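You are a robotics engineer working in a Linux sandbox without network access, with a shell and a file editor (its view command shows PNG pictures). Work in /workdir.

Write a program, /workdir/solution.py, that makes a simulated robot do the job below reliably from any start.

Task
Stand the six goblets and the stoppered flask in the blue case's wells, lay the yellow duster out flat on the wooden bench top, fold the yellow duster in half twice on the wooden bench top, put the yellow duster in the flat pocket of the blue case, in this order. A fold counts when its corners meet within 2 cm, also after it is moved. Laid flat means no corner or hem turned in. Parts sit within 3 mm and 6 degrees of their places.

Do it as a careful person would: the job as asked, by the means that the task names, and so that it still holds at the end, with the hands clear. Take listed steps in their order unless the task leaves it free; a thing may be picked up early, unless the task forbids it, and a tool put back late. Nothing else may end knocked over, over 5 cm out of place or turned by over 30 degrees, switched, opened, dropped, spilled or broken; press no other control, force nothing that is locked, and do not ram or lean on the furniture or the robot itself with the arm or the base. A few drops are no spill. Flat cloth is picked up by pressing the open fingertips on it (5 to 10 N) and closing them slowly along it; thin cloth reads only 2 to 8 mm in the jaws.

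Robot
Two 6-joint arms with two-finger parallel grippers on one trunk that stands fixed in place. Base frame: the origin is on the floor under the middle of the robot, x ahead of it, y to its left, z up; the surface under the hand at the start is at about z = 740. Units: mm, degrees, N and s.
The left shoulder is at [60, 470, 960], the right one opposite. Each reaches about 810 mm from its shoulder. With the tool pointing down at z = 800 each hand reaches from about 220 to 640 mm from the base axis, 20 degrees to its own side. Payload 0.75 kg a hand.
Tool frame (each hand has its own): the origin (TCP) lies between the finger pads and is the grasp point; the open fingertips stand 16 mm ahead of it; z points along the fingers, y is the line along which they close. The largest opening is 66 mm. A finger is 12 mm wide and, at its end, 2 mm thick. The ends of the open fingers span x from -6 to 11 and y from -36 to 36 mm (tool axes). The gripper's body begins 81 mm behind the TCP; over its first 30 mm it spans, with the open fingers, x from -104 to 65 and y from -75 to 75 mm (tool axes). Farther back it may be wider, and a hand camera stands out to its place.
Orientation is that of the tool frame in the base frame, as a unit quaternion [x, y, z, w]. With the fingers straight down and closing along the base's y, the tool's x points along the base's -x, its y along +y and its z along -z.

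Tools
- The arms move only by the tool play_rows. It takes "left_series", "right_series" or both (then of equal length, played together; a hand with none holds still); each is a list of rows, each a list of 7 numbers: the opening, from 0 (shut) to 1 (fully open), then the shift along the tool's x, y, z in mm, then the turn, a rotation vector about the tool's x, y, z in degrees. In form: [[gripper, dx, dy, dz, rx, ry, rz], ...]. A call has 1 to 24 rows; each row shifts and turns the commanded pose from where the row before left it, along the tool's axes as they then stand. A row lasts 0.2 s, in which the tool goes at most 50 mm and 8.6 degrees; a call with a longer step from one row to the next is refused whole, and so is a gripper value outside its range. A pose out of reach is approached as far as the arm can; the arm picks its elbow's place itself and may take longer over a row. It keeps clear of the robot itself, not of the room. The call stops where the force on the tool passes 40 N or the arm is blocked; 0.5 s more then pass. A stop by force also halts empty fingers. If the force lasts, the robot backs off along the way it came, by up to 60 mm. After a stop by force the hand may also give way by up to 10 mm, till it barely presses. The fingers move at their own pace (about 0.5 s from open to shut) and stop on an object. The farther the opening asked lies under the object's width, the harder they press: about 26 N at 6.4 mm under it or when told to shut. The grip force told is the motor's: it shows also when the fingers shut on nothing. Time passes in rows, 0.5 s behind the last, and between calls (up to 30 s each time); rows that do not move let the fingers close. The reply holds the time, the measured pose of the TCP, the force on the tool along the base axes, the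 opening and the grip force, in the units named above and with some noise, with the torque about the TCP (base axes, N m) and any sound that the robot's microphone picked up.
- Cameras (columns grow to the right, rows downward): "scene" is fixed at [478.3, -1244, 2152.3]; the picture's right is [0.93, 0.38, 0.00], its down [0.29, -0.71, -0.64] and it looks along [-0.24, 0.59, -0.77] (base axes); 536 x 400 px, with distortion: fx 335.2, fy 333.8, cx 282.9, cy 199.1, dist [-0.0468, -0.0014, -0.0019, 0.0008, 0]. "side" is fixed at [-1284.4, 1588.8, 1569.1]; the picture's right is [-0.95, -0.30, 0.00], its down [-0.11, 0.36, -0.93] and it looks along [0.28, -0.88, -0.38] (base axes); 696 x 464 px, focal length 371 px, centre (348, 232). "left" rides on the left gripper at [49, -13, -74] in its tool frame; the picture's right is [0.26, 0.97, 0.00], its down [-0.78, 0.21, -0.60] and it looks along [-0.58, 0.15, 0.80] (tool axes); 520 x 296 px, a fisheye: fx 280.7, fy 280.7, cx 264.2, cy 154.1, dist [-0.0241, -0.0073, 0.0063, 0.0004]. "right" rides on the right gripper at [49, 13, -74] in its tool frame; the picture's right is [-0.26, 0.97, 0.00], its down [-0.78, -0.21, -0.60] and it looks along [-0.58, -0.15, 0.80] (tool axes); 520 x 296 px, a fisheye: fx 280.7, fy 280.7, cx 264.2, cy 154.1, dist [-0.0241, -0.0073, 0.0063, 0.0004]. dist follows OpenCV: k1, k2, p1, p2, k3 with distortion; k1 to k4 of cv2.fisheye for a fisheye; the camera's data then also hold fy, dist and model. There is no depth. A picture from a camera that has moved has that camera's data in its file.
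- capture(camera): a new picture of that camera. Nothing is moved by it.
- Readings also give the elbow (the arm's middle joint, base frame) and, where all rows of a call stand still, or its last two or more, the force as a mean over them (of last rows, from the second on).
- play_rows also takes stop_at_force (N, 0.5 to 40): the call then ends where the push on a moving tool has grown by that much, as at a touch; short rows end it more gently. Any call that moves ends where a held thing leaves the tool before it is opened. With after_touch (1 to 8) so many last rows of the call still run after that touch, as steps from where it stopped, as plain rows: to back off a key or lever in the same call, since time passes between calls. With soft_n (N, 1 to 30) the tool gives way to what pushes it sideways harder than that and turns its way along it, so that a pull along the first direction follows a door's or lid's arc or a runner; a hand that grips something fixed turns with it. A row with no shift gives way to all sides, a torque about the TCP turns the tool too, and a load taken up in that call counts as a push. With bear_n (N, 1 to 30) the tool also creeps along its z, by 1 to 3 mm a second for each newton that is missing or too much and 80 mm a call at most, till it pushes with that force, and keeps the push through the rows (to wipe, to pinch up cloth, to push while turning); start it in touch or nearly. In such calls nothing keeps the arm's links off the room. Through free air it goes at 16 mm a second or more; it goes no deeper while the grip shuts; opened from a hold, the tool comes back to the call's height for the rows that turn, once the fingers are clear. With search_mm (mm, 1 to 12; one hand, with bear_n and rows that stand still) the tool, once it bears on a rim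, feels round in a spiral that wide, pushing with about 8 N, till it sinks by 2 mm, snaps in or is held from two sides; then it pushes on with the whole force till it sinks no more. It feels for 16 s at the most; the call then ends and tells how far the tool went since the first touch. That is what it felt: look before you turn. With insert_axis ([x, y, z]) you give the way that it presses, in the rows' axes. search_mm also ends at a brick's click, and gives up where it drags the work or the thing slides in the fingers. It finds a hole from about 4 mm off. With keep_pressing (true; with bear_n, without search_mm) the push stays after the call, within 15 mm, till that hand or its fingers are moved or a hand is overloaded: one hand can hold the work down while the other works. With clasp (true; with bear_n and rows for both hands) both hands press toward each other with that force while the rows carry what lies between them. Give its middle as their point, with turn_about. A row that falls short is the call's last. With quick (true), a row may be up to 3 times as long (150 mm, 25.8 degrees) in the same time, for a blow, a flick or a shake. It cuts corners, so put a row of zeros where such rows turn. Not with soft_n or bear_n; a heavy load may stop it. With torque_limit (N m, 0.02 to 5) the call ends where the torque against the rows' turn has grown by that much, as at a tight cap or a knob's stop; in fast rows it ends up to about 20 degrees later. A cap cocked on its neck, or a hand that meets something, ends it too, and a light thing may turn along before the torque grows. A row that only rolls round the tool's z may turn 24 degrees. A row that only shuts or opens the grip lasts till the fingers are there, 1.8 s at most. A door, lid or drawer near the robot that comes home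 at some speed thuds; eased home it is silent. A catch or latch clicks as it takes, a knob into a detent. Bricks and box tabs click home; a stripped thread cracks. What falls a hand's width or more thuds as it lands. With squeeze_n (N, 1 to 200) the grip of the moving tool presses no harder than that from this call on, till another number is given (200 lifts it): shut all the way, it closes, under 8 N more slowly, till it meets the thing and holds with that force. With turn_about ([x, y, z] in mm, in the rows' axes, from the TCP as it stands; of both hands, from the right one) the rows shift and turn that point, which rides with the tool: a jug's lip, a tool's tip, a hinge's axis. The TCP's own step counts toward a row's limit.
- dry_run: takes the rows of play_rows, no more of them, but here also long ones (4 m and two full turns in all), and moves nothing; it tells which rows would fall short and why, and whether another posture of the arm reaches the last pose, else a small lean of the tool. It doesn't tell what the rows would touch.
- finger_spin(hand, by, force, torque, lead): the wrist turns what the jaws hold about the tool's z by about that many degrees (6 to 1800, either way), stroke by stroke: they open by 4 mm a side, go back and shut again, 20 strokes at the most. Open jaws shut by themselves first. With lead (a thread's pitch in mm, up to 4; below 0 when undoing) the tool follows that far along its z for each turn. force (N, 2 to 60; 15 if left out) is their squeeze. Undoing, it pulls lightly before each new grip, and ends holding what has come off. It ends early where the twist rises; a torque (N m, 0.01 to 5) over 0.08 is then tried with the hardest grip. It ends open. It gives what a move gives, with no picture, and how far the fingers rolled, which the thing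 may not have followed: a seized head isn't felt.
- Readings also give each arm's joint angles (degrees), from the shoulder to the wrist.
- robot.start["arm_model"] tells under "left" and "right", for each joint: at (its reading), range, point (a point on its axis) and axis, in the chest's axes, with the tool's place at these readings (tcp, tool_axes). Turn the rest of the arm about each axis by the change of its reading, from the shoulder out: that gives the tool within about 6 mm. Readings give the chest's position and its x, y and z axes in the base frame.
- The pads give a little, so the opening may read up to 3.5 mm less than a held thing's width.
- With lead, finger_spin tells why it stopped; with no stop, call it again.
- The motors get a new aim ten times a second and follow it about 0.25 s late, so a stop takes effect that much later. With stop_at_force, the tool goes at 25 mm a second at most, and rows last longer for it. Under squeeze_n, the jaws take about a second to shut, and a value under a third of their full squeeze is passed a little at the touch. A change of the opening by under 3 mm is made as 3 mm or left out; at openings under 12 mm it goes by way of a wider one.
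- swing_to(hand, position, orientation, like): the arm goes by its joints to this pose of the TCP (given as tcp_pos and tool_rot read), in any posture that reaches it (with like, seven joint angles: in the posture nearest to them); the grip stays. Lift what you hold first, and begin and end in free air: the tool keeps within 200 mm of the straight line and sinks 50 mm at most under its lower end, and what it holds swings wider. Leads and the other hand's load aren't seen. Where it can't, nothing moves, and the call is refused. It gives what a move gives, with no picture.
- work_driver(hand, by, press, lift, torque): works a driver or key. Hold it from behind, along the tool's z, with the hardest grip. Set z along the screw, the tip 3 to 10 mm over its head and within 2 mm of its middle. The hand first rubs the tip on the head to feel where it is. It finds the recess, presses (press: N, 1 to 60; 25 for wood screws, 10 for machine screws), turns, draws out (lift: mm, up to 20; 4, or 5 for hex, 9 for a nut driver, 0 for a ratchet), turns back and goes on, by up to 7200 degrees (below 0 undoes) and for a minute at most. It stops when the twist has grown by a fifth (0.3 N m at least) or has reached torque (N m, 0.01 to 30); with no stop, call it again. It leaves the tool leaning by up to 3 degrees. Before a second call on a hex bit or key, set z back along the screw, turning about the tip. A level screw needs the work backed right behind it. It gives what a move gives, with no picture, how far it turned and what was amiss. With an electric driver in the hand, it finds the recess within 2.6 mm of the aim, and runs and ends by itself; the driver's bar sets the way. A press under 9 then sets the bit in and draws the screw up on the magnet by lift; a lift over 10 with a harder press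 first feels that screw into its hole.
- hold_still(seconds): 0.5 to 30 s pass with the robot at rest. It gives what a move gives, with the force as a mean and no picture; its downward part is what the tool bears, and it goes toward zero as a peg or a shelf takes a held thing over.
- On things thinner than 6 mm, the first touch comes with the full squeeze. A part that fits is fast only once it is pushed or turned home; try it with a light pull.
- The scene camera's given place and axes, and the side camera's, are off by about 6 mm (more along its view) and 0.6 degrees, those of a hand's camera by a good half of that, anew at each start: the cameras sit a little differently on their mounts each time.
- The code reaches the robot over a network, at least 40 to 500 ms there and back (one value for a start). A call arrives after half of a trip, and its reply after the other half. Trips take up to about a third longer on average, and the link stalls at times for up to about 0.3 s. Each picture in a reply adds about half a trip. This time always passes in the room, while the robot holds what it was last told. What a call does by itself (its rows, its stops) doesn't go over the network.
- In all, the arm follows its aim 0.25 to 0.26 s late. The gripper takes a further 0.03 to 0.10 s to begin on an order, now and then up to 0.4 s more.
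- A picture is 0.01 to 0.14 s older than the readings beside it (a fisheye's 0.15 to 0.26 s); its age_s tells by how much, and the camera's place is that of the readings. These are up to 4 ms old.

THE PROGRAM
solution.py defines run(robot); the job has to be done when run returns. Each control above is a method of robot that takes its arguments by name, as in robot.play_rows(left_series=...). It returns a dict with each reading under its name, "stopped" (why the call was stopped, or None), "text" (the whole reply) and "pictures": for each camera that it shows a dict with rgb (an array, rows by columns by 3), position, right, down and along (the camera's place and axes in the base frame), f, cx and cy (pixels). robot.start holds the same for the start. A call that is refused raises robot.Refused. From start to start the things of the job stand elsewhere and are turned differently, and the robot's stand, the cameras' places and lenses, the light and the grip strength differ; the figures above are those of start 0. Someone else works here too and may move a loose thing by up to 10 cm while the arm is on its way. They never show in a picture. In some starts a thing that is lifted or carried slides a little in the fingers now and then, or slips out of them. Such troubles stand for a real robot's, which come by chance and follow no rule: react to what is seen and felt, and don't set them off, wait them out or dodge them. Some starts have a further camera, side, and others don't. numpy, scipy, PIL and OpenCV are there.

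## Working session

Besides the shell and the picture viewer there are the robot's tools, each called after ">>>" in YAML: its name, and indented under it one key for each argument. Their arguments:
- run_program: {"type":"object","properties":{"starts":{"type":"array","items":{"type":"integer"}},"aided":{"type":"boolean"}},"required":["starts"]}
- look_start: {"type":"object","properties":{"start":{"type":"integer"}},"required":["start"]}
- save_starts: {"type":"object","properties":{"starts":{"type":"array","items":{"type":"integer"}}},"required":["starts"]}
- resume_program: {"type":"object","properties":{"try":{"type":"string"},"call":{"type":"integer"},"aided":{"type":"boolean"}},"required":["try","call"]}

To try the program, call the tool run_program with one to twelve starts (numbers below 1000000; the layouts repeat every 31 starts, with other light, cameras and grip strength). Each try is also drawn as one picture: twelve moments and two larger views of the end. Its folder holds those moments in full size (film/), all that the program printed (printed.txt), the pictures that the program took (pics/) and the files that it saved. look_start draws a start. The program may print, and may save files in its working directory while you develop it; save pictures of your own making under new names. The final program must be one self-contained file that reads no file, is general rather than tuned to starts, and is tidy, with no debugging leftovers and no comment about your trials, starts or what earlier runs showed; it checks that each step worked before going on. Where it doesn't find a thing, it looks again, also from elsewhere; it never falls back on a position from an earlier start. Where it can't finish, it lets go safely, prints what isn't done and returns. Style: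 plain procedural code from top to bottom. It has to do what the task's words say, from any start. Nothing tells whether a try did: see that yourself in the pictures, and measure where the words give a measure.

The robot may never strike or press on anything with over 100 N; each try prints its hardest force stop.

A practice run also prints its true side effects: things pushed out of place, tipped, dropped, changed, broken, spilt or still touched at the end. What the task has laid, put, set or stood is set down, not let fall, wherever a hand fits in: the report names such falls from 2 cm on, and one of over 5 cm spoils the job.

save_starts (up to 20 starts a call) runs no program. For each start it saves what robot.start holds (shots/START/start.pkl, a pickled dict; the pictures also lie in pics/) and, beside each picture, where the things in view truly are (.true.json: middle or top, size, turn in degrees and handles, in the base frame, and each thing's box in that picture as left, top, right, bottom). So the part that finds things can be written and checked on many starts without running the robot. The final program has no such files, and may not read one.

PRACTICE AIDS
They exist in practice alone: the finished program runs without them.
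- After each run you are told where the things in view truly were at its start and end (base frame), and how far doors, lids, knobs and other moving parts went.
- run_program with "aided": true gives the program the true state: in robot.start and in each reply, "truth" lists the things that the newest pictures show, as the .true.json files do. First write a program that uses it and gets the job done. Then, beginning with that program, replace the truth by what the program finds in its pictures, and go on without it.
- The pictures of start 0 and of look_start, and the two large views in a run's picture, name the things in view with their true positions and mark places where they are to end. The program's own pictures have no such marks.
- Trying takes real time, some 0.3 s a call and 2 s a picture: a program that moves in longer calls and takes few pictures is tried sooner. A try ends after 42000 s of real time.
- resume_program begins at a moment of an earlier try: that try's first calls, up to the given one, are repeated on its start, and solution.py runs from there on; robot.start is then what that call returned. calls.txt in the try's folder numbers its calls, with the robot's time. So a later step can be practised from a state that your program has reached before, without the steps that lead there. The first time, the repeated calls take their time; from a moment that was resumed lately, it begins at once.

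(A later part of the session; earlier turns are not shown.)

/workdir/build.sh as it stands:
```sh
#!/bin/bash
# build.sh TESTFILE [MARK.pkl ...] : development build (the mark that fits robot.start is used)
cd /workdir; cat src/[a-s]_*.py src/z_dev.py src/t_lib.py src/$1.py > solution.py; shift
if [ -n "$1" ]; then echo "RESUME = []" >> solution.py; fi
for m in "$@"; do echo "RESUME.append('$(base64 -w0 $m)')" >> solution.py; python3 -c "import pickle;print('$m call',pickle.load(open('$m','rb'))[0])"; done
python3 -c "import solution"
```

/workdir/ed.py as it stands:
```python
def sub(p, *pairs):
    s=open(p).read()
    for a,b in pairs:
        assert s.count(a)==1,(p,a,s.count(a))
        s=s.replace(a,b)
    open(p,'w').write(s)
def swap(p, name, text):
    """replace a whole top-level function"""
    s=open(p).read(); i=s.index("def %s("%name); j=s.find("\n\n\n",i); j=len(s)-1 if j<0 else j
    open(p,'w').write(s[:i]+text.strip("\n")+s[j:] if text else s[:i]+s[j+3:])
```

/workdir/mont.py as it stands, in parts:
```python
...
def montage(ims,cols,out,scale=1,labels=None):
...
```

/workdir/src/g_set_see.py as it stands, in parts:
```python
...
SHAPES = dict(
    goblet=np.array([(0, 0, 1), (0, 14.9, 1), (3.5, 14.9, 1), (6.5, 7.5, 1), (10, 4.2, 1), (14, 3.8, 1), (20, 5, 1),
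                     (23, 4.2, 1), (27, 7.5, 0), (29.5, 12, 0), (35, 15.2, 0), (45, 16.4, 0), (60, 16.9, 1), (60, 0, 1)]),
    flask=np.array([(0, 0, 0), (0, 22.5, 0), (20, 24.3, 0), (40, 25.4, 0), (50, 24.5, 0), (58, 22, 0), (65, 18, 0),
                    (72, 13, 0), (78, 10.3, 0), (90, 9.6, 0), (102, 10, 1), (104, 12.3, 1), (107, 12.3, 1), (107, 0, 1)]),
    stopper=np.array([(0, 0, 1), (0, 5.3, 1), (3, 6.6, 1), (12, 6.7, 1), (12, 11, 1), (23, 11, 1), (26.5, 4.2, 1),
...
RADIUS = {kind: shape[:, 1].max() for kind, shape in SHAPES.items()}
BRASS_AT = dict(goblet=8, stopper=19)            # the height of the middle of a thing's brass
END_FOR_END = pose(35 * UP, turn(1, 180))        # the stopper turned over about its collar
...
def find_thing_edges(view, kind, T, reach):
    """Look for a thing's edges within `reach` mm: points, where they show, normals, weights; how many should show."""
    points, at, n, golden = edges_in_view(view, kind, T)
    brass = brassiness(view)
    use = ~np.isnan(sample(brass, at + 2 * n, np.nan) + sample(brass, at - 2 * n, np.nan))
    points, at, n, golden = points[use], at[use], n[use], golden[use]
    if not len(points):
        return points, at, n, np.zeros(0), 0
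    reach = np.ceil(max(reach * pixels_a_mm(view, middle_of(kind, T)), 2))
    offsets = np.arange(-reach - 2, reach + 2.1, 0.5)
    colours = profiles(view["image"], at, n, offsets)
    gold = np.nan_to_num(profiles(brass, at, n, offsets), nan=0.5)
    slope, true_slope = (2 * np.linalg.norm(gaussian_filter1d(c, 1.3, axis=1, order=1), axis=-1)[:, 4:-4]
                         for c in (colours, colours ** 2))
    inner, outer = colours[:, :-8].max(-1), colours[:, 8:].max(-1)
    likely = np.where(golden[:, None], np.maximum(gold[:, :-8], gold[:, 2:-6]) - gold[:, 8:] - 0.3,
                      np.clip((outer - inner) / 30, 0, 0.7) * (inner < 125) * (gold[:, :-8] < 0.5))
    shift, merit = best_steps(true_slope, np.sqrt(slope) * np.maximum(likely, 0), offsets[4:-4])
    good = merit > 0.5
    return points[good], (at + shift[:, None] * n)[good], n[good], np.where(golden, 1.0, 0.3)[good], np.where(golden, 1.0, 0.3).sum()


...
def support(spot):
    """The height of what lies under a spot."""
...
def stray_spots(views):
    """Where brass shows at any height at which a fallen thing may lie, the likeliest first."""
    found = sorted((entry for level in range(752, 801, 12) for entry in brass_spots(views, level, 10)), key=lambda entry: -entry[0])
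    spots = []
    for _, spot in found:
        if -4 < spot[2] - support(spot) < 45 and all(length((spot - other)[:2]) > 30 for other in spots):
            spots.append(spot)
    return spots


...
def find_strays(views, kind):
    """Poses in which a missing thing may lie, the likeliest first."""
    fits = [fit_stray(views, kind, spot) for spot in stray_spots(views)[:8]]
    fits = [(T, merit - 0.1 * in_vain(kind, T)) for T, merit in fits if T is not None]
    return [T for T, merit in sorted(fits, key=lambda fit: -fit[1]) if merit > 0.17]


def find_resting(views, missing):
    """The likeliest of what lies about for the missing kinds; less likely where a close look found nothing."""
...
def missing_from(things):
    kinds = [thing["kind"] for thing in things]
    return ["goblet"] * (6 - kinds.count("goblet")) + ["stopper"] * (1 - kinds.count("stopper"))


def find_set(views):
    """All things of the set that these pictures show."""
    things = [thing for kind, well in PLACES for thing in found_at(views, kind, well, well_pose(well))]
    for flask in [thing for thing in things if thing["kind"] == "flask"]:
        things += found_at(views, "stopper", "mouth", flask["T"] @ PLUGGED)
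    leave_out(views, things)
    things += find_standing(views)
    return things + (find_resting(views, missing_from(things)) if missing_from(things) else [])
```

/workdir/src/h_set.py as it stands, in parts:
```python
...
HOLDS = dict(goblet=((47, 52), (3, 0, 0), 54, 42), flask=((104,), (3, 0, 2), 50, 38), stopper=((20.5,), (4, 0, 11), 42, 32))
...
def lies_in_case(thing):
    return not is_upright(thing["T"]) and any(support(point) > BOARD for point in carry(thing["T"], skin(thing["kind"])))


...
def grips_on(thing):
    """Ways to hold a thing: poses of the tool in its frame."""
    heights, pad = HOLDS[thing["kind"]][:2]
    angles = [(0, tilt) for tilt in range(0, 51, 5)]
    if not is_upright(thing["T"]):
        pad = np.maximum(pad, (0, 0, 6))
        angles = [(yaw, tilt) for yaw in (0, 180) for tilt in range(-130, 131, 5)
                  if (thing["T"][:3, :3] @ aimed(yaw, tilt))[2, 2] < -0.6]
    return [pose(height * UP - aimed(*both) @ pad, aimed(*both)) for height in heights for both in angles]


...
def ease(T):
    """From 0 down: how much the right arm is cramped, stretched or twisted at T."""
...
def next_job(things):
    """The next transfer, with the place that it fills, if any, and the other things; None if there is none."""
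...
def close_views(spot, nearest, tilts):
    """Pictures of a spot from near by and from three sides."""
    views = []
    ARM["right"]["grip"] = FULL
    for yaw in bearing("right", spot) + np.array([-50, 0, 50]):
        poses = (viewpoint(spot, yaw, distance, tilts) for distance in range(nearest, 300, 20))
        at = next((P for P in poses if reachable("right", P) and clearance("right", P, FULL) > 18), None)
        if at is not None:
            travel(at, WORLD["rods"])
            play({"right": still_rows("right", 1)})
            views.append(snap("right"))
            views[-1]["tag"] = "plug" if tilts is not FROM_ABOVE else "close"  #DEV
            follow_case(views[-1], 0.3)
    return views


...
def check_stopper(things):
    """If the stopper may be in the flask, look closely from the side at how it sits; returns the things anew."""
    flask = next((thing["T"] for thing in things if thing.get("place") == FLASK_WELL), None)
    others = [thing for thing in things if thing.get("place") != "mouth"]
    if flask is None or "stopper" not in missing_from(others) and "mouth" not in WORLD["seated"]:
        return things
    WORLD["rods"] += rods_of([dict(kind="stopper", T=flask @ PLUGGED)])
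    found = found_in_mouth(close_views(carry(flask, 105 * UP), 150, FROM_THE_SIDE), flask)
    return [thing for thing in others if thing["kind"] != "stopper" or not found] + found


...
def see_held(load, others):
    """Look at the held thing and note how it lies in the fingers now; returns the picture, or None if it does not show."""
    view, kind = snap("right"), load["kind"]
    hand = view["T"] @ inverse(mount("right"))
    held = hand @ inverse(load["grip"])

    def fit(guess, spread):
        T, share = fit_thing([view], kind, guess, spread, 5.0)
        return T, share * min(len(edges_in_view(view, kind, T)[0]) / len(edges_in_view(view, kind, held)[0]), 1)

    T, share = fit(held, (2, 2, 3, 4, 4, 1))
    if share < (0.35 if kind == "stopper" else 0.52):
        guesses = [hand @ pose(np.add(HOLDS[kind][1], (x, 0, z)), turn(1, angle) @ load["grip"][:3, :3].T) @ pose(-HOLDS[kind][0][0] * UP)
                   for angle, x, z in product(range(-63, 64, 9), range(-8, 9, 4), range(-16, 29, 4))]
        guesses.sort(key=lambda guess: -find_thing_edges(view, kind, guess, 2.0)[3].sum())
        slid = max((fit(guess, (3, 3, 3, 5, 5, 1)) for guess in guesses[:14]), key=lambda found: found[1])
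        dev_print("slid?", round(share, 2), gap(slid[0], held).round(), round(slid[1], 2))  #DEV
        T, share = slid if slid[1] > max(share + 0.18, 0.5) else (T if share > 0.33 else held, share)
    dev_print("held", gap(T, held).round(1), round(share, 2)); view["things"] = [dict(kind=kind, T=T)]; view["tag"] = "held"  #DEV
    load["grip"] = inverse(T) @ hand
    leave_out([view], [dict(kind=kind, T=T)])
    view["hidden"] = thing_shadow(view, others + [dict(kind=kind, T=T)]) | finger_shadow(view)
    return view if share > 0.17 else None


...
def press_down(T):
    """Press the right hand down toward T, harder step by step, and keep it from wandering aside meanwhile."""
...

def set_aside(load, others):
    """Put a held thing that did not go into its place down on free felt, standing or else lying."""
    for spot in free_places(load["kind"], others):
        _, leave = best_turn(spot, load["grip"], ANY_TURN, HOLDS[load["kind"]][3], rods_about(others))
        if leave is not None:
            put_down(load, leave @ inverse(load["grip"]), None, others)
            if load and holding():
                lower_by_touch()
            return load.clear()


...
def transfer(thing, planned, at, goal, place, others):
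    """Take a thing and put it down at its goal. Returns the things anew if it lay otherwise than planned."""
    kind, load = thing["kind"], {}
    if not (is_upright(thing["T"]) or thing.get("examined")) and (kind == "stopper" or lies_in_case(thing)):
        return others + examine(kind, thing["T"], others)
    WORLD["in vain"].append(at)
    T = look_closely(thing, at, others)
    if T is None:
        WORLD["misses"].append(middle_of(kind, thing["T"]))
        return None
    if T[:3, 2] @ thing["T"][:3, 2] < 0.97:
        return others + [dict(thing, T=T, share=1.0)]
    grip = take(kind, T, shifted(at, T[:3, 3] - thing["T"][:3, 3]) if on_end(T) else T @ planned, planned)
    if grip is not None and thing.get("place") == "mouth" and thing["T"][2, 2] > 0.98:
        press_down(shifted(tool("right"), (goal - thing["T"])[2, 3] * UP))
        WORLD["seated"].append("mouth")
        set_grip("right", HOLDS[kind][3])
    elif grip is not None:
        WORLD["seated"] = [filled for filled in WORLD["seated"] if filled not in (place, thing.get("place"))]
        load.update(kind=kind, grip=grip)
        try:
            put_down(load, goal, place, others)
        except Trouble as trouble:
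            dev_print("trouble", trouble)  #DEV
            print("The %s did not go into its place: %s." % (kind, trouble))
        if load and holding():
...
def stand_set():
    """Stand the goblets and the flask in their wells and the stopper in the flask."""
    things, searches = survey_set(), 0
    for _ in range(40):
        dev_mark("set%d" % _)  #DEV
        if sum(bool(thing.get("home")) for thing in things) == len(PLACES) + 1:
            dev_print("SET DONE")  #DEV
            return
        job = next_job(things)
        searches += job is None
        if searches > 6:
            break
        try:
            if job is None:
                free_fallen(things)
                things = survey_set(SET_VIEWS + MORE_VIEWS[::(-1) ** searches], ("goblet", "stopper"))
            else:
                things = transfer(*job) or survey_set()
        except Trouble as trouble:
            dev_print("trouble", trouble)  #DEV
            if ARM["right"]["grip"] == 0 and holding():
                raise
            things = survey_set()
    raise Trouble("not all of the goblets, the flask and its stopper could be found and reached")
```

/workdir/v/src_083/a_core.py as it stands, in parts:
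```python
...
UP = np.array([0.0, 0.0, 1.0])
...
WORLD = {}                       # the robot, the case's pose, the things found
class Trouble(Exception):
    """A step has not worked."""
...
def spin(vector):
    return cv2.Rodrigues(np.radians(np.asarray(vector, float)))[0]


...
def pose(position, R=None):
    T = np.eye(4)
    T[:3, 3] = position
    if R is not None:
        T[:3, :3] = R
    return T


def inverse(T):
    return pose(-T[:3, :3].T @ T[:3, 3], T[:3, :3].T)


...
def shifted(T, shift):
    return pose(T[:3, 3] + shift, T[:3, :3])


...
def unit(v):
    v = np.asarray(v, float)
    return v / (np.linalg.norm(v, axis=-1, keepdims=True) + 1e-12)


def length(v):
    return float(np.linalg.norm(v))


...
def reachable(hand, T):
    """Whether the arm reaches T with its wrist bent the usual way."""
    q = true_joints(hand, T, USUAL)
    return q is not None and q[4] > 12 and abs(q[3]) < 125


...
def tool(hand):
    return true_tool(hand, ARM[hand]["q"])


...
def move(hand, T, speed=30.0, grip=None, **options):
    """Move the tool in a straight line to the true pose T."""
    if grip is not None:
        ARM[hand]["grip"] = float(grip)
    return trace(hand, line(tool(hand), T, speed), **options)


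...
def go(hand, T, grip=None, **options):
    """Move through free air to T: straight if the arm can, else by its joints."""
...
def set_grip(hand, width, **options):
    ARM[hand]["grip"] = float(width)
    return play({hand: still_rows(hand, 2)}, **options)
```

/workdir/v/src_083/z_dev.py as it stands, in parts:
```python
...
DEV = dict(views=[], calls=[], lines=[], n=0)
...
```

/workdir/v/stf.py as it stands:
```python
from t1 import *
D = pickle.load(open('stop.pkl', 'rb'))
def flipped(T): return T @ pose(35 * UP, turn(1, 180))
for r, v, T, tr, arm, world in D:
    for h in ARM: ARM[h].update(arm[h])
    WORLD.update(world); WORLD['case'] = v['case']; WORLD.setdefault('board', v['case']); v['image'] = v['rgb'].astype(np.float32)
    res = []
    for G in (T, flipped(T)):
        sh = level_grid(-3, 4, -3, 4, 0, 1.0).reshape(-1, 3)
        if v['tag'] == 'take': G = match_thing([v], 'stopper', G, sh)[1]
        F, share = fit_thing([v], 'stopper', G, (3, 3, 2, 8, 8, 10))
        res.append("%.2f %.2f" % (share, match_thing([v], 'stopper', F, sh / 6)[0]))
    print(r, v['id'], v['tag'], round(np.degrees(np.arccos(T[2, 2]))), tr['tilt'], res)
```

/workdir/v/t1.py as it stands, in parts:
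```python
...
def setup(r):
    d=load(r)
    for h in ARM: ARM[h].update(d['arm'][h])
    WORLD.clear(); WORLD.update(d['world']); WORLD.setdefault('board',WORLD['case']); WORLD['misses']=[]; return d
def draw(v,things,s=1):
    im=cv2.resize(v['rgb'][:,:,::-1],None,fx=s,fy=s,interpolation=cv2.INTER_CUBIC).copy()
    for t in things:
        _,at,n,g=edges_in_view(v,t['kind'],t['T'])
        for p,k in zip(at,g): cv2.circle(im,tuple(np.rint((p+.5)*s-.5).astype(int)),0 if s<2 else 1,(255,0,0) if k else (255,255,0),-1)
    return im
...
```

View /workdir/v/a.png

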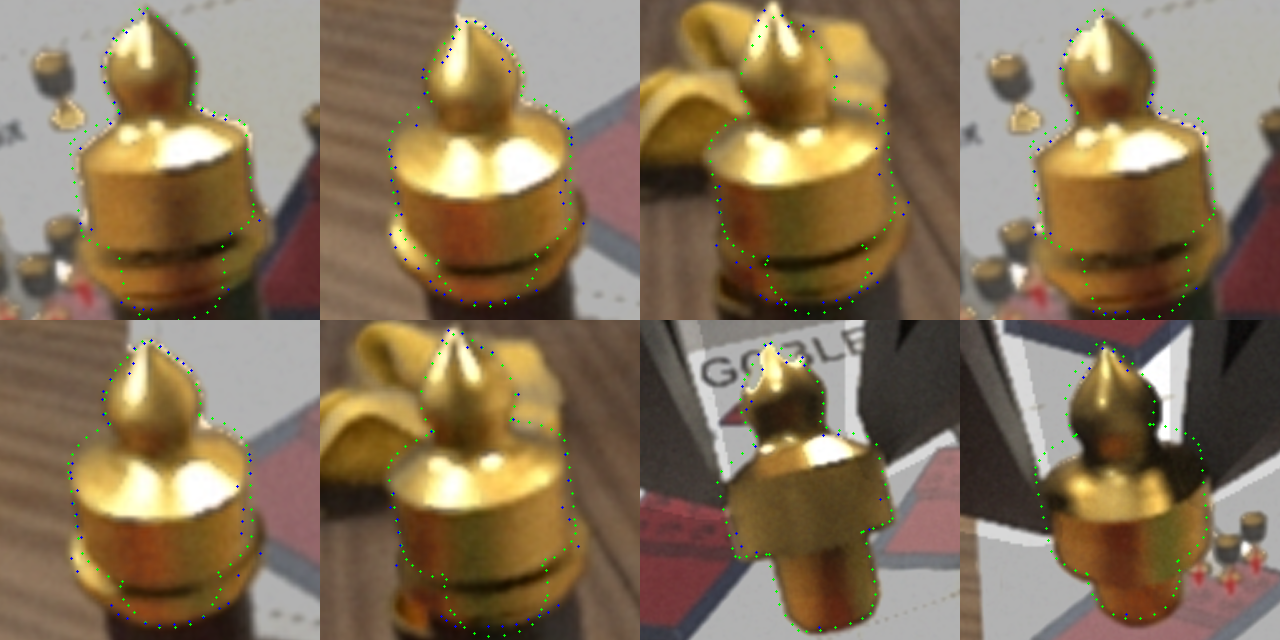

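```bash
cd /workdir && python3 - <<'EOF'
from ed import *
sub('src/g_set_see.py', ('''    likely = np.where(golden[:, None], np.maximum(gold[:, :-8], gold[:, 2:-6]) - gold[:, 8:] - 0.3,
                      np.clip((outer - inner) / 30, 0, 0.7) * (inner < 125) * (gold[:, :-8] < 0.5))
''', '''    likely = np.where(golden[:, None], np.maximum(gold[:, :-8], gold[:, 2:-6]) - gold[:, 8:] - 0.3,
                      np.clip((outer - inner) / 30, 0, 0.7) * (inner < 125) * (gold[:, :-8] < 0.5))
    if kind == "stopper":
        bluer_outside = colours[:, 8:, 2] - colours[:, :-8, 2]
        likely = np.maximum(likely, np.clip((bluer_outside - 30) / 60, 0, 0.7) * (colours[:, 8:, 0] > 150))
'''))
EOF
./build.sh t_set; cd v; python3 pl2.py "slice(0,3)" | grep PLUG;  for s in "0,3" "3,6" "6,9" "9,12" "15,18"; do python3 pl2.py "slice($s)" 090_start23 | grep PLUG; done; python3 stf.py | grep "08. *_.*held\|083.*take.* 0 0" | awk '{printf "%s/%s %s; ", substr($1,10), $2, substr($6,3)}'
```

```text
 PLUG [4.1 5.4 5.6] 0.7 [0.7, 0.44] 28 [([568.0, -11.0, 888.0], 26)]
 PLUG [0.3 0.7 1.3] 0.85 [0.85, 0.7] 4 [([556.0, -72.0, 884.0], 2)]
 PLUG [-1.   2.  -3.7] 0.83 [0.56, 0.83] 169 [([560.0, -17.0, 879.0], 169)]
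 PLUG [-0.5 -0.5  0.1] 0.79 [0.79, 0.7] 4 [([561.0, -70.0, 882.0], 0)]
 PLUG [3.6 5.  5.1] 0.65 [0.65, 0.43] 27 [([568.0, -11.0, 888.0], 26)]
 PLUG [-0.2 -0.7  1.3] 0.69 [0.69, 0.58] 4 [([563.0, -17.0, 884.0], 3)]
 PLUG [ 0.  -0.5  1. ] 0.68 [0.68, 0.56] 4 [([563.0, -17.0, 884.0], 3)]
 PLUG [-0.  -0.7  1.1] 0.72 [0.72, 0.52] 3 [([563.0, -17.0, 884.0], 3)]
 PLUG [-0.3 -0.3  0. ] 0.67 [0.67, 0.54] 2 [([563.0, -16.0, 883.0], 1)]
11/97 0.75; 11/98 0.80; 11/99 0.87; 15/83 0.55; 15/84 0.95; 15/85 0.89; 16/85 0.61; 16/86 0.88; 16/87 0.80; 17/84 0.54; 17/85 0.83; 17/86 0.49; 17/87 0.37; 17/88 0.44; 17/89 0.56; 17/95 0.76; 17/96 0.77; 17/97 0.74; 17/98 0.75; 17/99 0.67; 17/100 0.51; 17/106 0.70; 17/107 0.79; 18/111 0.66; 18/112 0.91; 18/113 0.77; 18/114 0.89; 23/87 0.59; 23/88 0.90; 23/89 0.88; 26/61 0.78; 26/62 0.78; 26/63 0.83; 27/76 0.87; 27/77 0.91; 27/78 0.91; 28/95 0.49; 28/96 0.91; 28/97 0.82; 3/92 0.56; 3/93 0.87; 3/94 0.84; 30/62 0.69; 30/63 0.73; 30/64 0.84; 
```

```bash
cd /workdir && python3 - <<'EOF'
from ed import *
sub('src/h_set.py', ('''    if share < (0.35 if kind == "stopper" else 0.52):''', '''    if share < 0.52:'''),
('''        at = next((P for P in poses if reachable("right", P) and clearance''', '''        at = next((P for P in poses if ease(P) > -6 and clearance'''),
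('''    if flask is None or "stopper" not in missing_from(others) and "mouth" not in WORLD["seated"]:
        return things
''', '''    if flask is None or "stopper" not in missing_from(others) and "mouth" not in WORLD["seated"]:
        return things
    if WORLD.get("plugged") and len(others) < len(things):
        return others + WORLD["plugged"]
'''),
('''    return [thing for thing in others if thing["kind"] != "stopper" or not found] + found
''', '''    WORLD["plugged"] = [thing for thing in found if thing["home"]]
    return [thing for thing in others if thing["kind"] != "stopper" or not found] + found
'''),
('''    if grip is not None and thing.get("place") == "mouth" and thing["T"][2, 2] > 0.98:
        press_down(shifted(tool("right"), (goal - thing["T"])[2, 3] * UP))
        WORLD["seated"].append("mouth")
        set_grip("right", HOLDS[kind][3])
''', '''    if grip is not None and thing.get("place") == "mouth":
        press_home(T, goal)
'''),
('''def set_aside(load, others):''', '''def press_home(T, goal):
    """Straighten the held stopper where it sits at T in the flask, press it home and let go. A pull might lift the flask."""
    axis = np.cross(T[:3, 2], UP)
    R = spin(np.degrees(np.arcsin(length(axis))) * unit(axis)) @ T[:3, :3]
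    straight, home = (pose([*goal[:2, 3], height], R) @ inverse(T) @ tool("right") for height in (T[2, 3], goal[2, 3]))
    if reachable("right", straight) and not move("right", straight, speed=5, rest=1):
        press_down(home)
    WORLD["seated"].append("mouth")
    set_grip("right", HOLDS["stopper"][3])


def set_aside(load, others):'''),
('''        job = next_job(things)
        searches''', '''        if WORLD["seated"].count("mouth") > 4 or any(thing.get("place") == "mouth" and thing["T"][2, 2] < 0 for thing in things):
            raise Trouble("the stopper is jammed in the flask")
        job = next_job(things)
        searches'''),
('''("goblet", "stopper"))''', '''tuple(SHAPES))'''),
('''(kind == "stopper" or lies_in_case(thing))''', '''(kind != "goblet" or lies_in_case(thing))'''))
sub('src/g_set_see.py', ('BRASS_AT = dict(goblet=8, stopper=19)           ', 'BRASS_AT = dict(goblet=8, flask=104, stopper=19)'),
('''        if -4 < spot[2] - support(spot) < 45 and all(''', '''        if spot[0] > 235 and -4 < spot[2] - support(spot) < 45 and all('''),
('''    return ["goblet"] * (6 - kinds.count("goblet")) + ["stopper"] * (1 - kinds.count("stopper"))''', '''    return ["goblet"] * (6 - kinds.count("goblet")) + [kind for kind in ("flask", "stopper") if kind not in kinds]'''),
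('''    return things + (find_resting(views, missing_from(things)) if missing_from(things) else [])''', '''    small = [kind for kind in missing_from(things) if kind != "flask"]
    return things + (find_resting(views, small) if small else [])'''))
EOF
./build.sh t_set; cd v; python3 - <<'EOF'
from t1 import *
d = setup('091_start9'); V=[v for v in d['views'] if v.get('tag')=='set'][-10:]; print([v['id'] for v in V])
WORLD['case']=V[-1]['case']; things=find_set(V); print([(t['kind'],t['T'][:3,3].round()) for t in things if not t.get('home')]); DEV['lines'].clear()
print([(t['centre'],t['tilt'],t['yaw']) for v in V for t in v['truth'] if t['name']=='engraved flask'][-1]); t0=time.time()
S_=find_strays(V,'flask'); print("\n".join(DEV['lines']), time.time()-t0)
if S_:
    DEV['lines'].clear(); j=next_job(things+[dict(kind='flask',T=S_[0],share=1.0)]); print("\n".join(DEV['lines'][-3:]))
montage([draw(v,[dict(kind='flask',T=T) for T in S_[:1]]) for v in V[:9]],3,'a.png',0.85)
EOF
```

```text
[106, 107, 108, 109, 110, 111, 112, 113, 114, 115]
[('stopper', array([ 438., -162.,  762.]))]
([276.0, -210.0, 777.0], 89, 45.0)
[0 0s]   stray flask [ 245. -173.  776.] (array([ 284., -205.,  780.]), 83, 144) 0.31
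[0 0s]   stray flask [ 284. -210.  776.] (array([ 230., -187.,  781.]), 87, -30) 0.16
[0 0s]   stray flask [ 316. -223.  776.] (array([ 284., -198.,  791.]), 112, -30) 0.11 17.721596717834473
[0 0s] plan 13.7 ['flask', (array([ 245., -177.,  793.]), -36, 8), (array([553.,   6., 871.]), -84, 75)]
```

View /workdir/v/a.png

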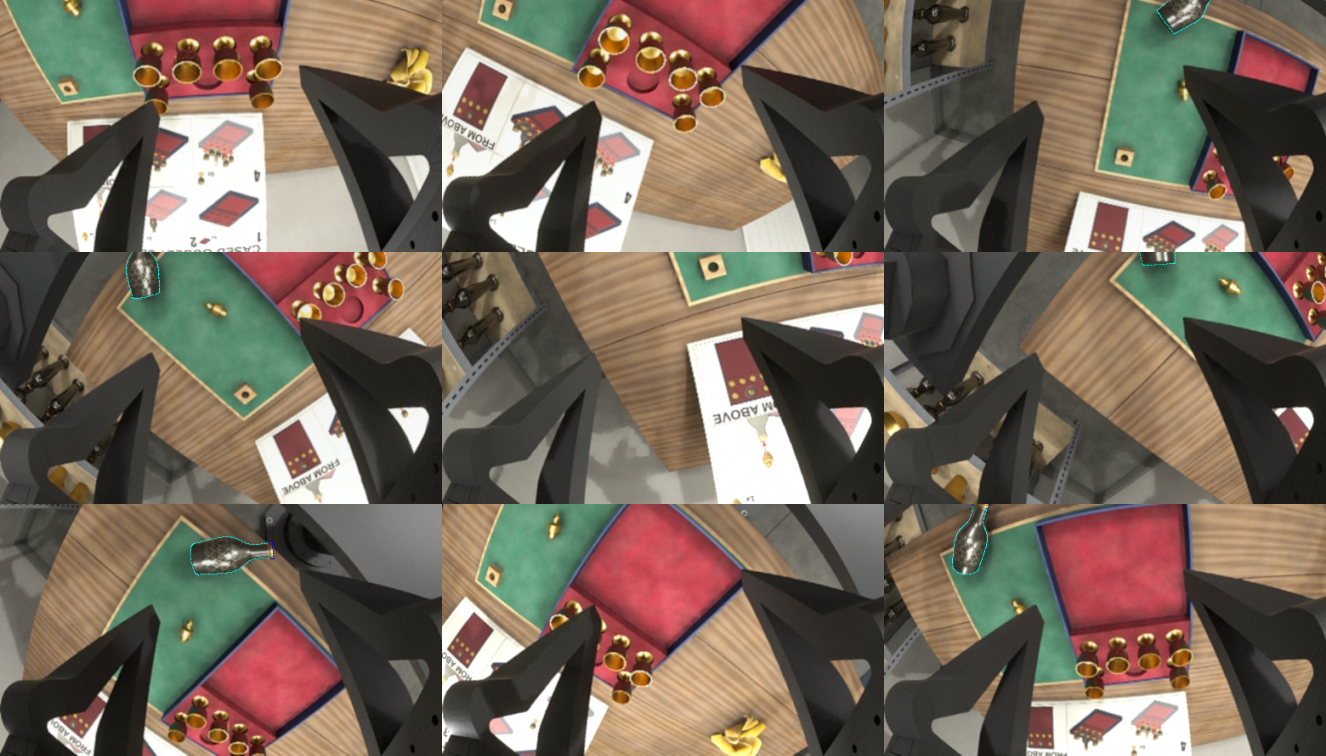

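```bash
cd /workdir && python3 - <<'EOF'
from ed import *
sub('src/h_set.py', ('''        pad = np.maximum(pad, (0, 0, 6))
''', '''        heights, pad = (84,) if thing["kind"] == "flask" else heights, np.maximum(pad, (0, 0, 6))
'''))
EOF
./dg.sh 082_start2 | sed -n '1,/082_start21/p'; cat src/f_fold.py src/f_pack.py
```

```text
== 082_start2
[202 341s] SET DONE
[205 346s] SPREAD
[300 549s] FLAT open 0.97 top 750 sides [265,274,274,265,389,373]
[334 607s] TENT excess {'left': (5.8),'right': (14.6)} along 12.7
[343 626s] MISHAP its halves came out unequal
[366 669s] FLAT open 0.97 top 749 sides [261,275,272,268,386,375]
[400 732s] TENT excess {'left': (7.1),'right': (nan)} along 7.8
[413 760s] FOLD1 sides [158,309,131,285] dents [2,39,4,2] open 0.54 APART [29,72]
[414 761s] MISHAP the corners do not meet after the first fold
[421 773s] SPREAD
[513 972s] FLAT open 0.98 top 748 sides [264,274,275,270,387,378]
[547 1030s] TENT excess {'left': (9.6),'right': (15.2)} along 8.5
[556 1049s] MISHAP its halves came out unequal
[575 1083s] FLAT open 0.98 top 750 sides [259,271,278,275,385,381]
[611 1151s] TENT excess {'left': (11.9),'right': (11.3)} along 7.4
[624 1179s] FOLD1 sides [134,287,142,283] dents [5,14,6,4] open 0.51 APART [8,17]
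[682 1309s] FOLD2 sides [141,145,141,142] dents [3,2,6,1] open 0.26 APART [8,13,14,18,19,20]
[720 1407s] PACKED sides [151,129,106,145] dents [12,3,0,4] open 0.23 APART [9,11,15,19,19,23]
[727 1421s] real time 3671
== 082_start21


# ---------------------------------------------------------------- folding

# As LAYING, for cloth that hangs doubled.
HALF_LAYING = np.array([(0, 138), (24, 114), (60, 86), (104, 48), (130, 18), (144, 8)])
GAIN = 5.0                       # the half that comes to lie on top reaches so much farther there
CREEP = {"left": 0.0, "right": 1.5}      # of the fingertips, forward, as they press


def resurvey(points, share):
    """Map the duster again; it has to cover about this share of its full size."""
    shape = survey(points)
    if shape is None or not 0.86 * share < shape["area"] / DUSTER ** 2 < 1.17 * share:
        raise Trouble("the duster does not lie as it should")
    return shape


def lengthwise(frame):
    """The heading of the frame's near and far sides."""
    return heading(frame[3] + frame[2] - frame[0] - frame[1])


def middle_pinch(hand, spot, inward):
    """A pinch just inside a side hem, with its pleat across that hem; None if out of reach."""
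    poses = (pinch_pose(hand, spot + inset * inward, heading(inward) + off)
             for off, inset in product((0, -5, 5, -10, 10), (14, 22, 30, 9)))
    return next((T for T in poses if T is not None), None)


def hems_beside(hand, inward):
    """How far the near and the far hem lie from a hand's fingertips, by its own camera; nan where it cannot tell."""
    view, reaches = snap(hand), []
    view["tag"] = "hems"; view["dots"] = []  #DEV
    score, (r, g, _) = yellowness_on_bench(view), np.moveaxis(cv2.blur(view["image"], (3, 3)), -1, 0)
    score[(r < 85) | (score < 1) & (r < 1.1 * g)] = np.nan       # neither cloth nor wood
    ahead, aside = np.meshgrid(np.arange(-6, 150, 3.0), np.arange(50, 190.0), indexing="ij")
    for side in (-1, 1):
        outward = toward(heading(inward) + 90 * side * SIDE[hand])
        grid = np.r_[tip_of(hand)[:2], BENCH + 1] + ahead[..., None] * np.r_[inward, 0] + aside[..., None] * outward
        seen = sample(score, project(view, grid), np.nan)
        edge = (seen[:, :-6] > 1) & (seen[:, 3:-3] < 1) & (seen[:, 6:] < 1) & (grid[:, :-6, 0] > BENCH_EDGE + 7)
        along, off = ahead[edge.any(1), 0], (aside[:, :-6] * edge).max(1)[edge.any(1)] + 0.5
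        view["dots"] += list(np.r_[tip_of(hand)[:2], BENCH + 1] + along[:, None] * np.r_[inward, 0] + off[:, None] * outward)  #DEV
        near = np.abs(off - np.percentile((aside * (seen > 1)).max(1), 90)) < 12
        if np.sum(near) < 8:
            reaches.append(np.nan)
            continue
        slope = np.polyfit(along[near], off[near], 1)[0] * min(np.ptp(along[near]) / 120, 1) ** 2
        reaches.append(np.median((off - slope * along)[near]))
        dev_print("  hem", side, np.sum(near), "from", along[near].min(), "to", along[near].max(), "slope", round(np.degrees(slope), 1), "at", round(reaches[-1], 1))  #DEV
    dev_hems(hand, inward, reaches)  #DEV
    return np.array(reaches)


def aim_at_middle(hand, T, inward, size):
    """Look from just above the pinch T, and shift it till the cloth reaches equally far on both its sides."""
    go(hand, raised(hand, T, 150), grip=FULL)
    go(hand, raised(hand, T, 85), rest=2)
    near, far = hems_beside(hand, inward)
    forward, tip = toward(heading(inward) + 90 * SIDE[hand])[:2], carry(T, FINGERTIP)[:2]
    halves = [half for half in (far - size / 2, size / 2 - near) if not np.isnan(half)]
    shift = np.mean(halves) + (tip_of(hand)[:2] - tip) @ forward - CREEP[hand] if halves else 0.0
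    dev_print("aim", hand, "shift", round(shift, 1), "extra", 2 * CREEP[hand], "size", round(size), round(near + far, 1))  #DEV
    poses = (pinch_pose(hand, tip + np.clip(shift, -16, 16) * forward + deeper * inward, stance(T)[3] + off)
             for off, deeper in product((0, -5, 5, -10), (0, 4, -4, 8)))
    return next((P for P in poses if P is not None), None)


def folding_place(yaw):
    """Where the flat duster's middle is to lie for the right hand to reach the middle of its right hem."""
    y = board_side() + 56
    for x in range(395, 295, -5):
        if pinch_pose("right", (x + 25, y), yaw) is not None:
            return np.array([x, y]) + 122 * toward(yaw)[:2]
    raise Trouble("the right hand cannot reach the bench beside the case")


def take_middles(shape):
    """Slide the flat duster to where both hands reach it, and pinch the middles of its side hems.

    Returns how far its far hem lies to the left of its near one."""
    yaw = 86
    goal = folding_place(yaw)
    for _ in range(8):
        frame = frame_of(shape)
        frame = np.roll(frame, -int(np.argmin([abs(wrapped(heading(frame[k - 1] - frame[k]) - yaw)) for k in range(4)])), 0)
        whole = frame[[0, 3], 0].min() > BENCH_EDGE - 5
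        size, ahead = sides_of(frame)[[0, 2]].mean() if whole else DUSTER - 3, unit(frame[1] + frame[2] - frame[0] - frame[3])
        leftward = unit(frame[2] - frame[1] + whole * (frame[3] - frame[0]))
        skew, poses = 0.6 * DUSTER * ahead @ leftward, {}
        for hand, corner in (("right", frame[1]), ("left", frame[2])):
            poses[hand] = middle_pinch(hand, corner - size / 2 * ahead, -SIDE[hand] * leftward)
        dev_print("frame", frame.round().tolist(), "goal", goal.round(), "skew", round(skew, 1)); dev_report("")  #DEV
        for hand in ("right", "left"):
            if all(T is not None for T in poses.values()):
                poses[hand] = aim_at_middle(hand, poses[hand], -SIDE[hand] * leftward, size)
        if all(T is not None for T in poses.values()):
            press_on("right", poses["right"])        # so that the other pinch does not shift the cloth under it
            if not (pinch("left", poses["left"]) and gather("right", poses["right"])):
                raise Trouble("a pinch missed")
            dev_now("pinched")  #DEV
            return skew
        park("right")
        slide(shape, goal - frame.mean(0), yaw - lengthwise(frame))
        shape = resurvey(box_round(goal, 330), 0.95)
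    raise Trouble("the flat duster could not be slid within both hands' reach")


def check_halves(skew, slack):
    """Lift the pinched duster like a tent and see whether its corners would meet; if not, set it down again.

    Returns how far to the left the upper half would come to lie."""
    start = {hand: tool(hand) for hand in ARM}
    forward = np.array([max(335 - min(tip_of(hand)[0] for hand in ARM), 0), 0, 0])
    lead({hand: [raised(hand, shifted(T, forward), height) for height in (20, 40)] for hand, T in start.items()}, speed=12, rest=3)
    dev_now("tent")  #DEV
    leftward = unit((tip_of("left") - tip_of("right"))[:2])
    excess = {hand: np.diff(hems_beside(hand, -SIDE[hand] * leftward))[0] + GAIN for hand in ARM}
    skew += 0.55 * np.nan_to_num(excess["right"] - excess["left"])
    dev_print("TENT excess", {h: round(e, 1) for h, e in excess.items()}, "along", round(skew, 1))  #DEV
    if any(np.hypot(more, skew - np.clip(skew, 0, 8)) > 14 + slack for more in excess.values()):
        ahead = np.array([leftward[1], -leftward[0], 0])
        lead({hand: [shifted(T, forward + 4 * UP - 38 * ahead)] for hand, T in start.items()}, speed=12)
        middle = (tip_of("left") + tip_of("right"))[:2] / 2
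        let_go(list(ARM))
        park("right")
        drag(middle + 85 * ahead[:2], 130 * ahead[:2], across=True)
        raise Trouble("its halves came out unequal")
    return skew


def first_fold(shape, slack):
    """Lift the duster by its middle line till both halves hang together, and lay them down."""
    skew = check_halves(take_middles(shape), slack)
    lead({hand: [raised(hand, tool(hand), 110)] for hand in ARM}, speed=14)
    span, drift = length(tip_of("left") - tip_of("right")), np.clip(4 * skew, 0, 32)
    sweep([(436, 170, drift)], span - 5)
    span = stretch() - 10
    dev_print("skew", round(skew, 1), "drift", round(drift)); dev_now("hanging"); dev_mark("fold1up")  #DEV
    # Drawn down a little sideways, the upper half comes to lie that way on the lower one.
    sweep([(436 - ahead, height, drift * (1 - ahead / HALF_LAYING[-1, 0])) for ahead, height in HALF_LAYING], span, speed=14)
    let_go(list(ARM))
    park("right")
    strip = resurvey(box_round((360, board_side() + 180), 300), 0.5)
    dev_folded("FOLD1", strip); dev_mark("fold1")  #DEV
    if np.any(sides_of(frame_of(strip)) > np.tile([DUSTER / 2 + 6, DUSTER + 14], 2) + slack):
        raise Trouble("the corners do not meet after the first fold")
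    return strip


def bench_end():
    """How far to the left the bench reaches: there the colour of its wood ends."""
    for y in (520, 620, 420) if "bench end" not in WORLD else ():
        go("left", overhead(box_round((420, y), 300), 90), grip=FULL, rest=2)
        view = snap("left")
        r, _, b = np.moveaxis(view["image"] + 8, -1, 0)
        warmth = np.where(ARM["left"]["fingers"] | grown(yellowness(view) > 0.6, 3), np.nan, np.log(r / b))
        warmth = sample(warmth.astype(np.float32), project(view, level_grid(280, 520, y - 150, y + 250, BENCH, 1.0)), np.nan)
        steps = np.ma.masked_invalid(cv2.blur(warmth[:, :-8] - warmth[:, 8:], (5, 1)))
        step = np.where(steps.count(0) > 60, np.ma.median(steps, 0).filled(0), 0)
        dev_print("bench end", y - 146 + step.argmax(), step.max(), view["T"][:3, 3].round(), "board says", carry(WORLD["board"], [-45, 727, 0])[1])  #DEV
        if step.max() > 0.1 and steps.count(0)[max(step.argmax() - 6, 0):step.argmax() + 7].min() > 60:
            WORLD["bench end"] = y - 146.0 + step.argmax()
            break
    if "bench end" not in WORLD:
        raise Trouble("the bench's left end was not found")
    return WORLD["bench end"]


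def sloping(spot, height, lean, yaw=0.0):
    """The left hand's pose with its fingers leaning to the left (or right) and closing in that plane."""
    R = turn(2, yaw) @ turn(0, lean) @ aimed(0)
    return pose(np.array([spot[0], spot[1], BENCH + height]) - R @ FINGERTIP, R)


def from_outside(spot, height, yaw=0.0):
    """The left hand's pose for reaching in over the bench's end, as level as the arm can hold it."""
    poses = [sloping(spot, height, -lean, yaw) for lean in range(56, 30, -4)]
    return next((T for T in poses if reachable("left", shifted(T, (0, 45, 0)))), poses[-1])


def felt_end():
    """Where the left fingertips meet the bench's end; the camera may see it some millimetres off."""
    if "felt end" not in WORLD:
        T = from_outside((390, bench_end() + 16), -14)
        go("left", shifted(T, (0, 20, 90)), grip=0)
        move("left", T, speed=20)
        play({"left": still_rows("left", 14)}, bear_n=2, insert_axis=(-T[1, :3]).tolist())
        WORLD["felt end"] = np.clip(tip_of("left")[1] - 1, bench_end() - 12, bench_end() + 12)
        dev_print("felt", tip_of("left").round(1), "seen", bench_end(), ARM["left"]["force"])  #DEV
        trace("left", line(tool("left"), T) + line(T, shifted(T, (0, 20, 90))))
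    return WORLD["felt end"]


def slide_to_end(shape, share, size, overhang):
    """Draw the folded duster, `size` long, along the bench till its left side sticks out over the bench's end."""
    for _ in range(8):
        frame = frame_of(shape)
        along = toward(lengthwise(frame))[:2]
        if frame[:, 1].max() > bench_end():      # what droops looks shorter than it is
            frame[2:] += (size - (frame[2:].mean(0) - frame[:2].mean(0)) @ along) * along
        end = frame[2:].mean(0)
        shift, swivel = np.array([np.clip(end[0], 345, 395), bench_end() + overhang]) - end, 90 - lengthwise(frame)
        dev_print("to end", shift.round(), round(swivel), "size", round(size))  #DEV
        if -5 < shift[1] < 5 and abs(swivel) < 5 and abs(shift[0]) < 15:
            return frame
        if shift[1] > 150:
            shift = shift * min(1, 170 / length(shift), (shift[1] - 40) / shift[1])
        arm = -58 * along if shift[1] > 0 else -(size - 40) * along
        drag(end + arm, shift + turn(2, swivel)[:2, :2] @ arm - arm, swivel, across=True)
        shape = resurvey(frame + shift, share)
    raise Trouble("the folded duster could not be slid to the bench's end")


def clamp_end(shape, share, inset):
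    """Slide the folded duster to the bench's end, and clamp what sticks out `inset` from its far corner.

    The lower finger comes up under the cloth, which may droop, and stays there while the jaws shut."""
    size = min(sides_of(frame_of(shape))[[1, 3]].mean(), DUSTER if share > 0.3 else DUSTER / 2 + 8)
    end = felt_end()
    for overhang in (23, 18, 27, 21):
        frame = slide_to_end(shape, share, size, overhang)
        dev_folded("at end", shape, frame); WORLD["frame"] = frame; dev_mark("atend%d" % round(1 / share))  #DEV
        outward = np.r_[unit(frame[2] - frame[1]), 0]
        yaw = heading(outward) - 90
        spot = frame[2] + inset * unit(frame[3] - frame[2])
        T = from_outside(spot + (end + 2 - spot[1]) * outward[:2], 1, yaw)
        widths, upper = np.linspace(FULL, 0, 8), T[:3, 1] * np.sign(T[2, 1])
        closing = [shifted(T, width / 2 * upper) for width in widths]
        low = shifted(closing[0], 1.5 * outward + (12 - FULL * upper[2]) * UP)
        before = shifted(low, 55 * outward + 12 * UP)
        go("left", shifted(before, 110 * UP), grip=FULL)
        trace("left", line(tool("left"), before) + line(before, low, 14) + line(low, closing[0], 12), rest=1)
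        trace("left", closing, grips=widths, rest=3)
        dev_print("clamp tip", tip_of("left").round(1), ARM["left"]["width"], ARM["left"]["force"], stance(T).round()); dev_now("clamped")  #DEV
        if holds_cloth("left") and ARM["left"]["width"] < 2.5 + 1.4 / share:       # thicker cloth is bunched
            return frame, stance(T)[4]
        unclamp()
        drag(frame[:2].mean(0) + 40 * outward[:2], -60 * outward[:2], across=True)
        shape = resurvey(frame - 60 * outward[:2], share)
    raise Trouble("the clamp at the bench's end missed")


def unclamp():
    set_grip("left", 16)
    T = tool("left")
    trace("left", line(T, shifted(T, -45 * T[:3, 2]), 9))
    lead({"left": [raised("left", tool("left"), 60)]})


def checked_square(square, slack):
    """Layers that do not lie on one another make a side of the twice folded duster too long or too short."""
    if np.abs(sides_of(frame_of(square)) - DUSTER / 2 - 1).max() > 11 + slack:
        raise Trouble("the corners do not meet after the second fold")
    return square


def second_fold(strip, slack):
    """Clamp one end of the strip and carry it over to the other end, corners onto corners."""
    frame, lean = clamp_end(strip, 0.5, 52)
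    way, tip = unit(frame[1] - frame[2]), tip_of("left")[:2]
    yaw, reach = heading(way) + 90, (frame[1:3].mean(0) - tip) @ way - (felt_end() - bench_end()) - 3.5
    lead({"left": [sloping(tip + reach * (1 - np.cos(a)) * way, 4 + 4 * a / np.pi + 0.88 * reach * np.sin(a) ** 1.4,
                           (50 + lean) * a / np.pi - lean, yaw) for a in np.linspace(0, np.pi, 29)[1:]]}, speed=30, rest=1)
    unclamp()
    square = resurvey(box_round(frame.mean(0) + 70 * way, 190), 0.25)
    dev_folded("FOLD2", square); dev_mark("fold2")  #DEV
    return checked_square(square, slack)


# ---------------------------------------------------------------- into the pocket

# The way of the clamp beside the corners, from the pocket's middle. Its last stroke draws out a lengthwise pleat.
INTO_POCKET = [(-16, -66, 122), (-12, -50, 102), (-5, -18, 72), (3, 15, 42), (8, 36, 18), (12, 44, 9), (37, 45, 9)]


def turn_square(square):
    """Turn the folded duster by a quarter, pressing near its corners, so that its hems face the bench's end."""
    frame = frame_of(square)
    spot = frame[1] + 58 * unit(frame.mean(0) - frame[1])
    goal = np.array([405, min(spot[1] + 170, bench_end() - 55)])
    if not drag(spot, goal - spot, 180 - lengthwise(frame), opening=44, across=True):
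        raise Trouble("the folded duster is out of reach")
    square = resurvey(box_round(goal - 30, 190), 0.25)
    dev_folded("turned", square)  #DEV
    return square


def over_pocket(x, y, height):
    """The left hand's pose over a place in the pocket, leaning as far as the reach needs."""
    spot = carry(WORLD["case"], POCKET_MIDDLE + (x, y, 0))
    for lean in range(20, 80, 2):
        T = sloping(spot, POCKET - BENCH + height, -lean, heading(WORLD["case"][:3, 0]))
        if reachable("left", shifted(T, 10 * toward(bearing("left", spot)))):
            return T
    return None


def look_into_pocket():
    go("left", overhead(box_round(carry(WORLD["case"], POCKET_MIDDLE), 200), 135), grip=FULL, rest=2)
    view = snap("left")
    refind_case(view)
    return shape_from(bench_map(view, POCKET + 4))


def carry_to_pocket(square, slack):
    """Clamp all layers of the square beside their corners, and bring it to the pocket."""
    look_into_pocket()
    clamp_end(checked_square(turn_square(square), slack + 1), 0.25, 38)
    lay_in_pocket()


def lay_in_pocket():
    """Lift the clamped square and draw it down into the pocket from the right to the left."""
    tip = tip_of("left")[:2]
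    lead({"left": [sloping(tip - (0, back), height, lean) for back, height, lean in ((10, 60, -30), (50, 150, -20), (110, 210, -20))]}, speed=14)
    lead({"left": [over_pocket(-10, -55, 190)]}, speed=22, rest=5)
    lead({"left": [over_pocket(*station) for station in INTO_POCKET]}, speed=12, rest=1)
    unclamp()


def in_pocket(slack):
    """Look whether the duster lies wholly in the pocket, with its layers still on one another."""
    shape = look_into_pocket()
    dev_shape(shape, None, "glance"); dev_folded("PACKED", shape); dev_mark("packed")  #DEV
    dev_print("room", shape and np.r_[POCKET_SIZE / 2 + pocket_places(shape["outline"]).min(0), POCKET_SIZE / 2 - pocket_places(shape["outline"]).max(0)].round())  #DEV
    return (shape is not None and shape["area"] > 0.19 * DUSTER ** 2 and sides_of(frame_of(shape)).max() < DUSTER / 2 + 17 + slack
            and np.all(np.abs(pocket_places(shape["outline"])) < POCKET_SIZE / 2 + 3))


def see_to_duster():
    """Lay the duster out, fold it twice and put it in the pocket; after a mishap, begin again."""
    WORLD["rods"] = [(carry(WORLD["case"], (x, y, POCKET)), carry(WORLD["case"], (x, y, 885 if radius > 20 else 830)), radius + 3)
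                     for x, y, radius in WELLS]
    park("right")
    for attempt in range(20):
        try:
            shape = iron(find_duster())
            if shape is None:
                continue
            if not lies_flat(shape, min(2 + 0.4 * attempt, 6)):
                dev_print("SPREAD"); dev_budget()  #DEV
                spread(shape, attempt)
                continue
            dev_report("FLAT"); dev_mark("flat")  #DEV
            slack = 0.3 * attempt
            carry_to_pocket(second_fold(first_fold(shape, slack), slack), slack)
            if in_pocket(slack):
                return
        except Trouble as trouble:
            print("The duster is begun again: %s." % trouble)
            dev_print("MISHAP", trouble); dev_now("mishap")  #DEV
            put_duster_down()
    raise Trouble("the duster has been begun too often")
```

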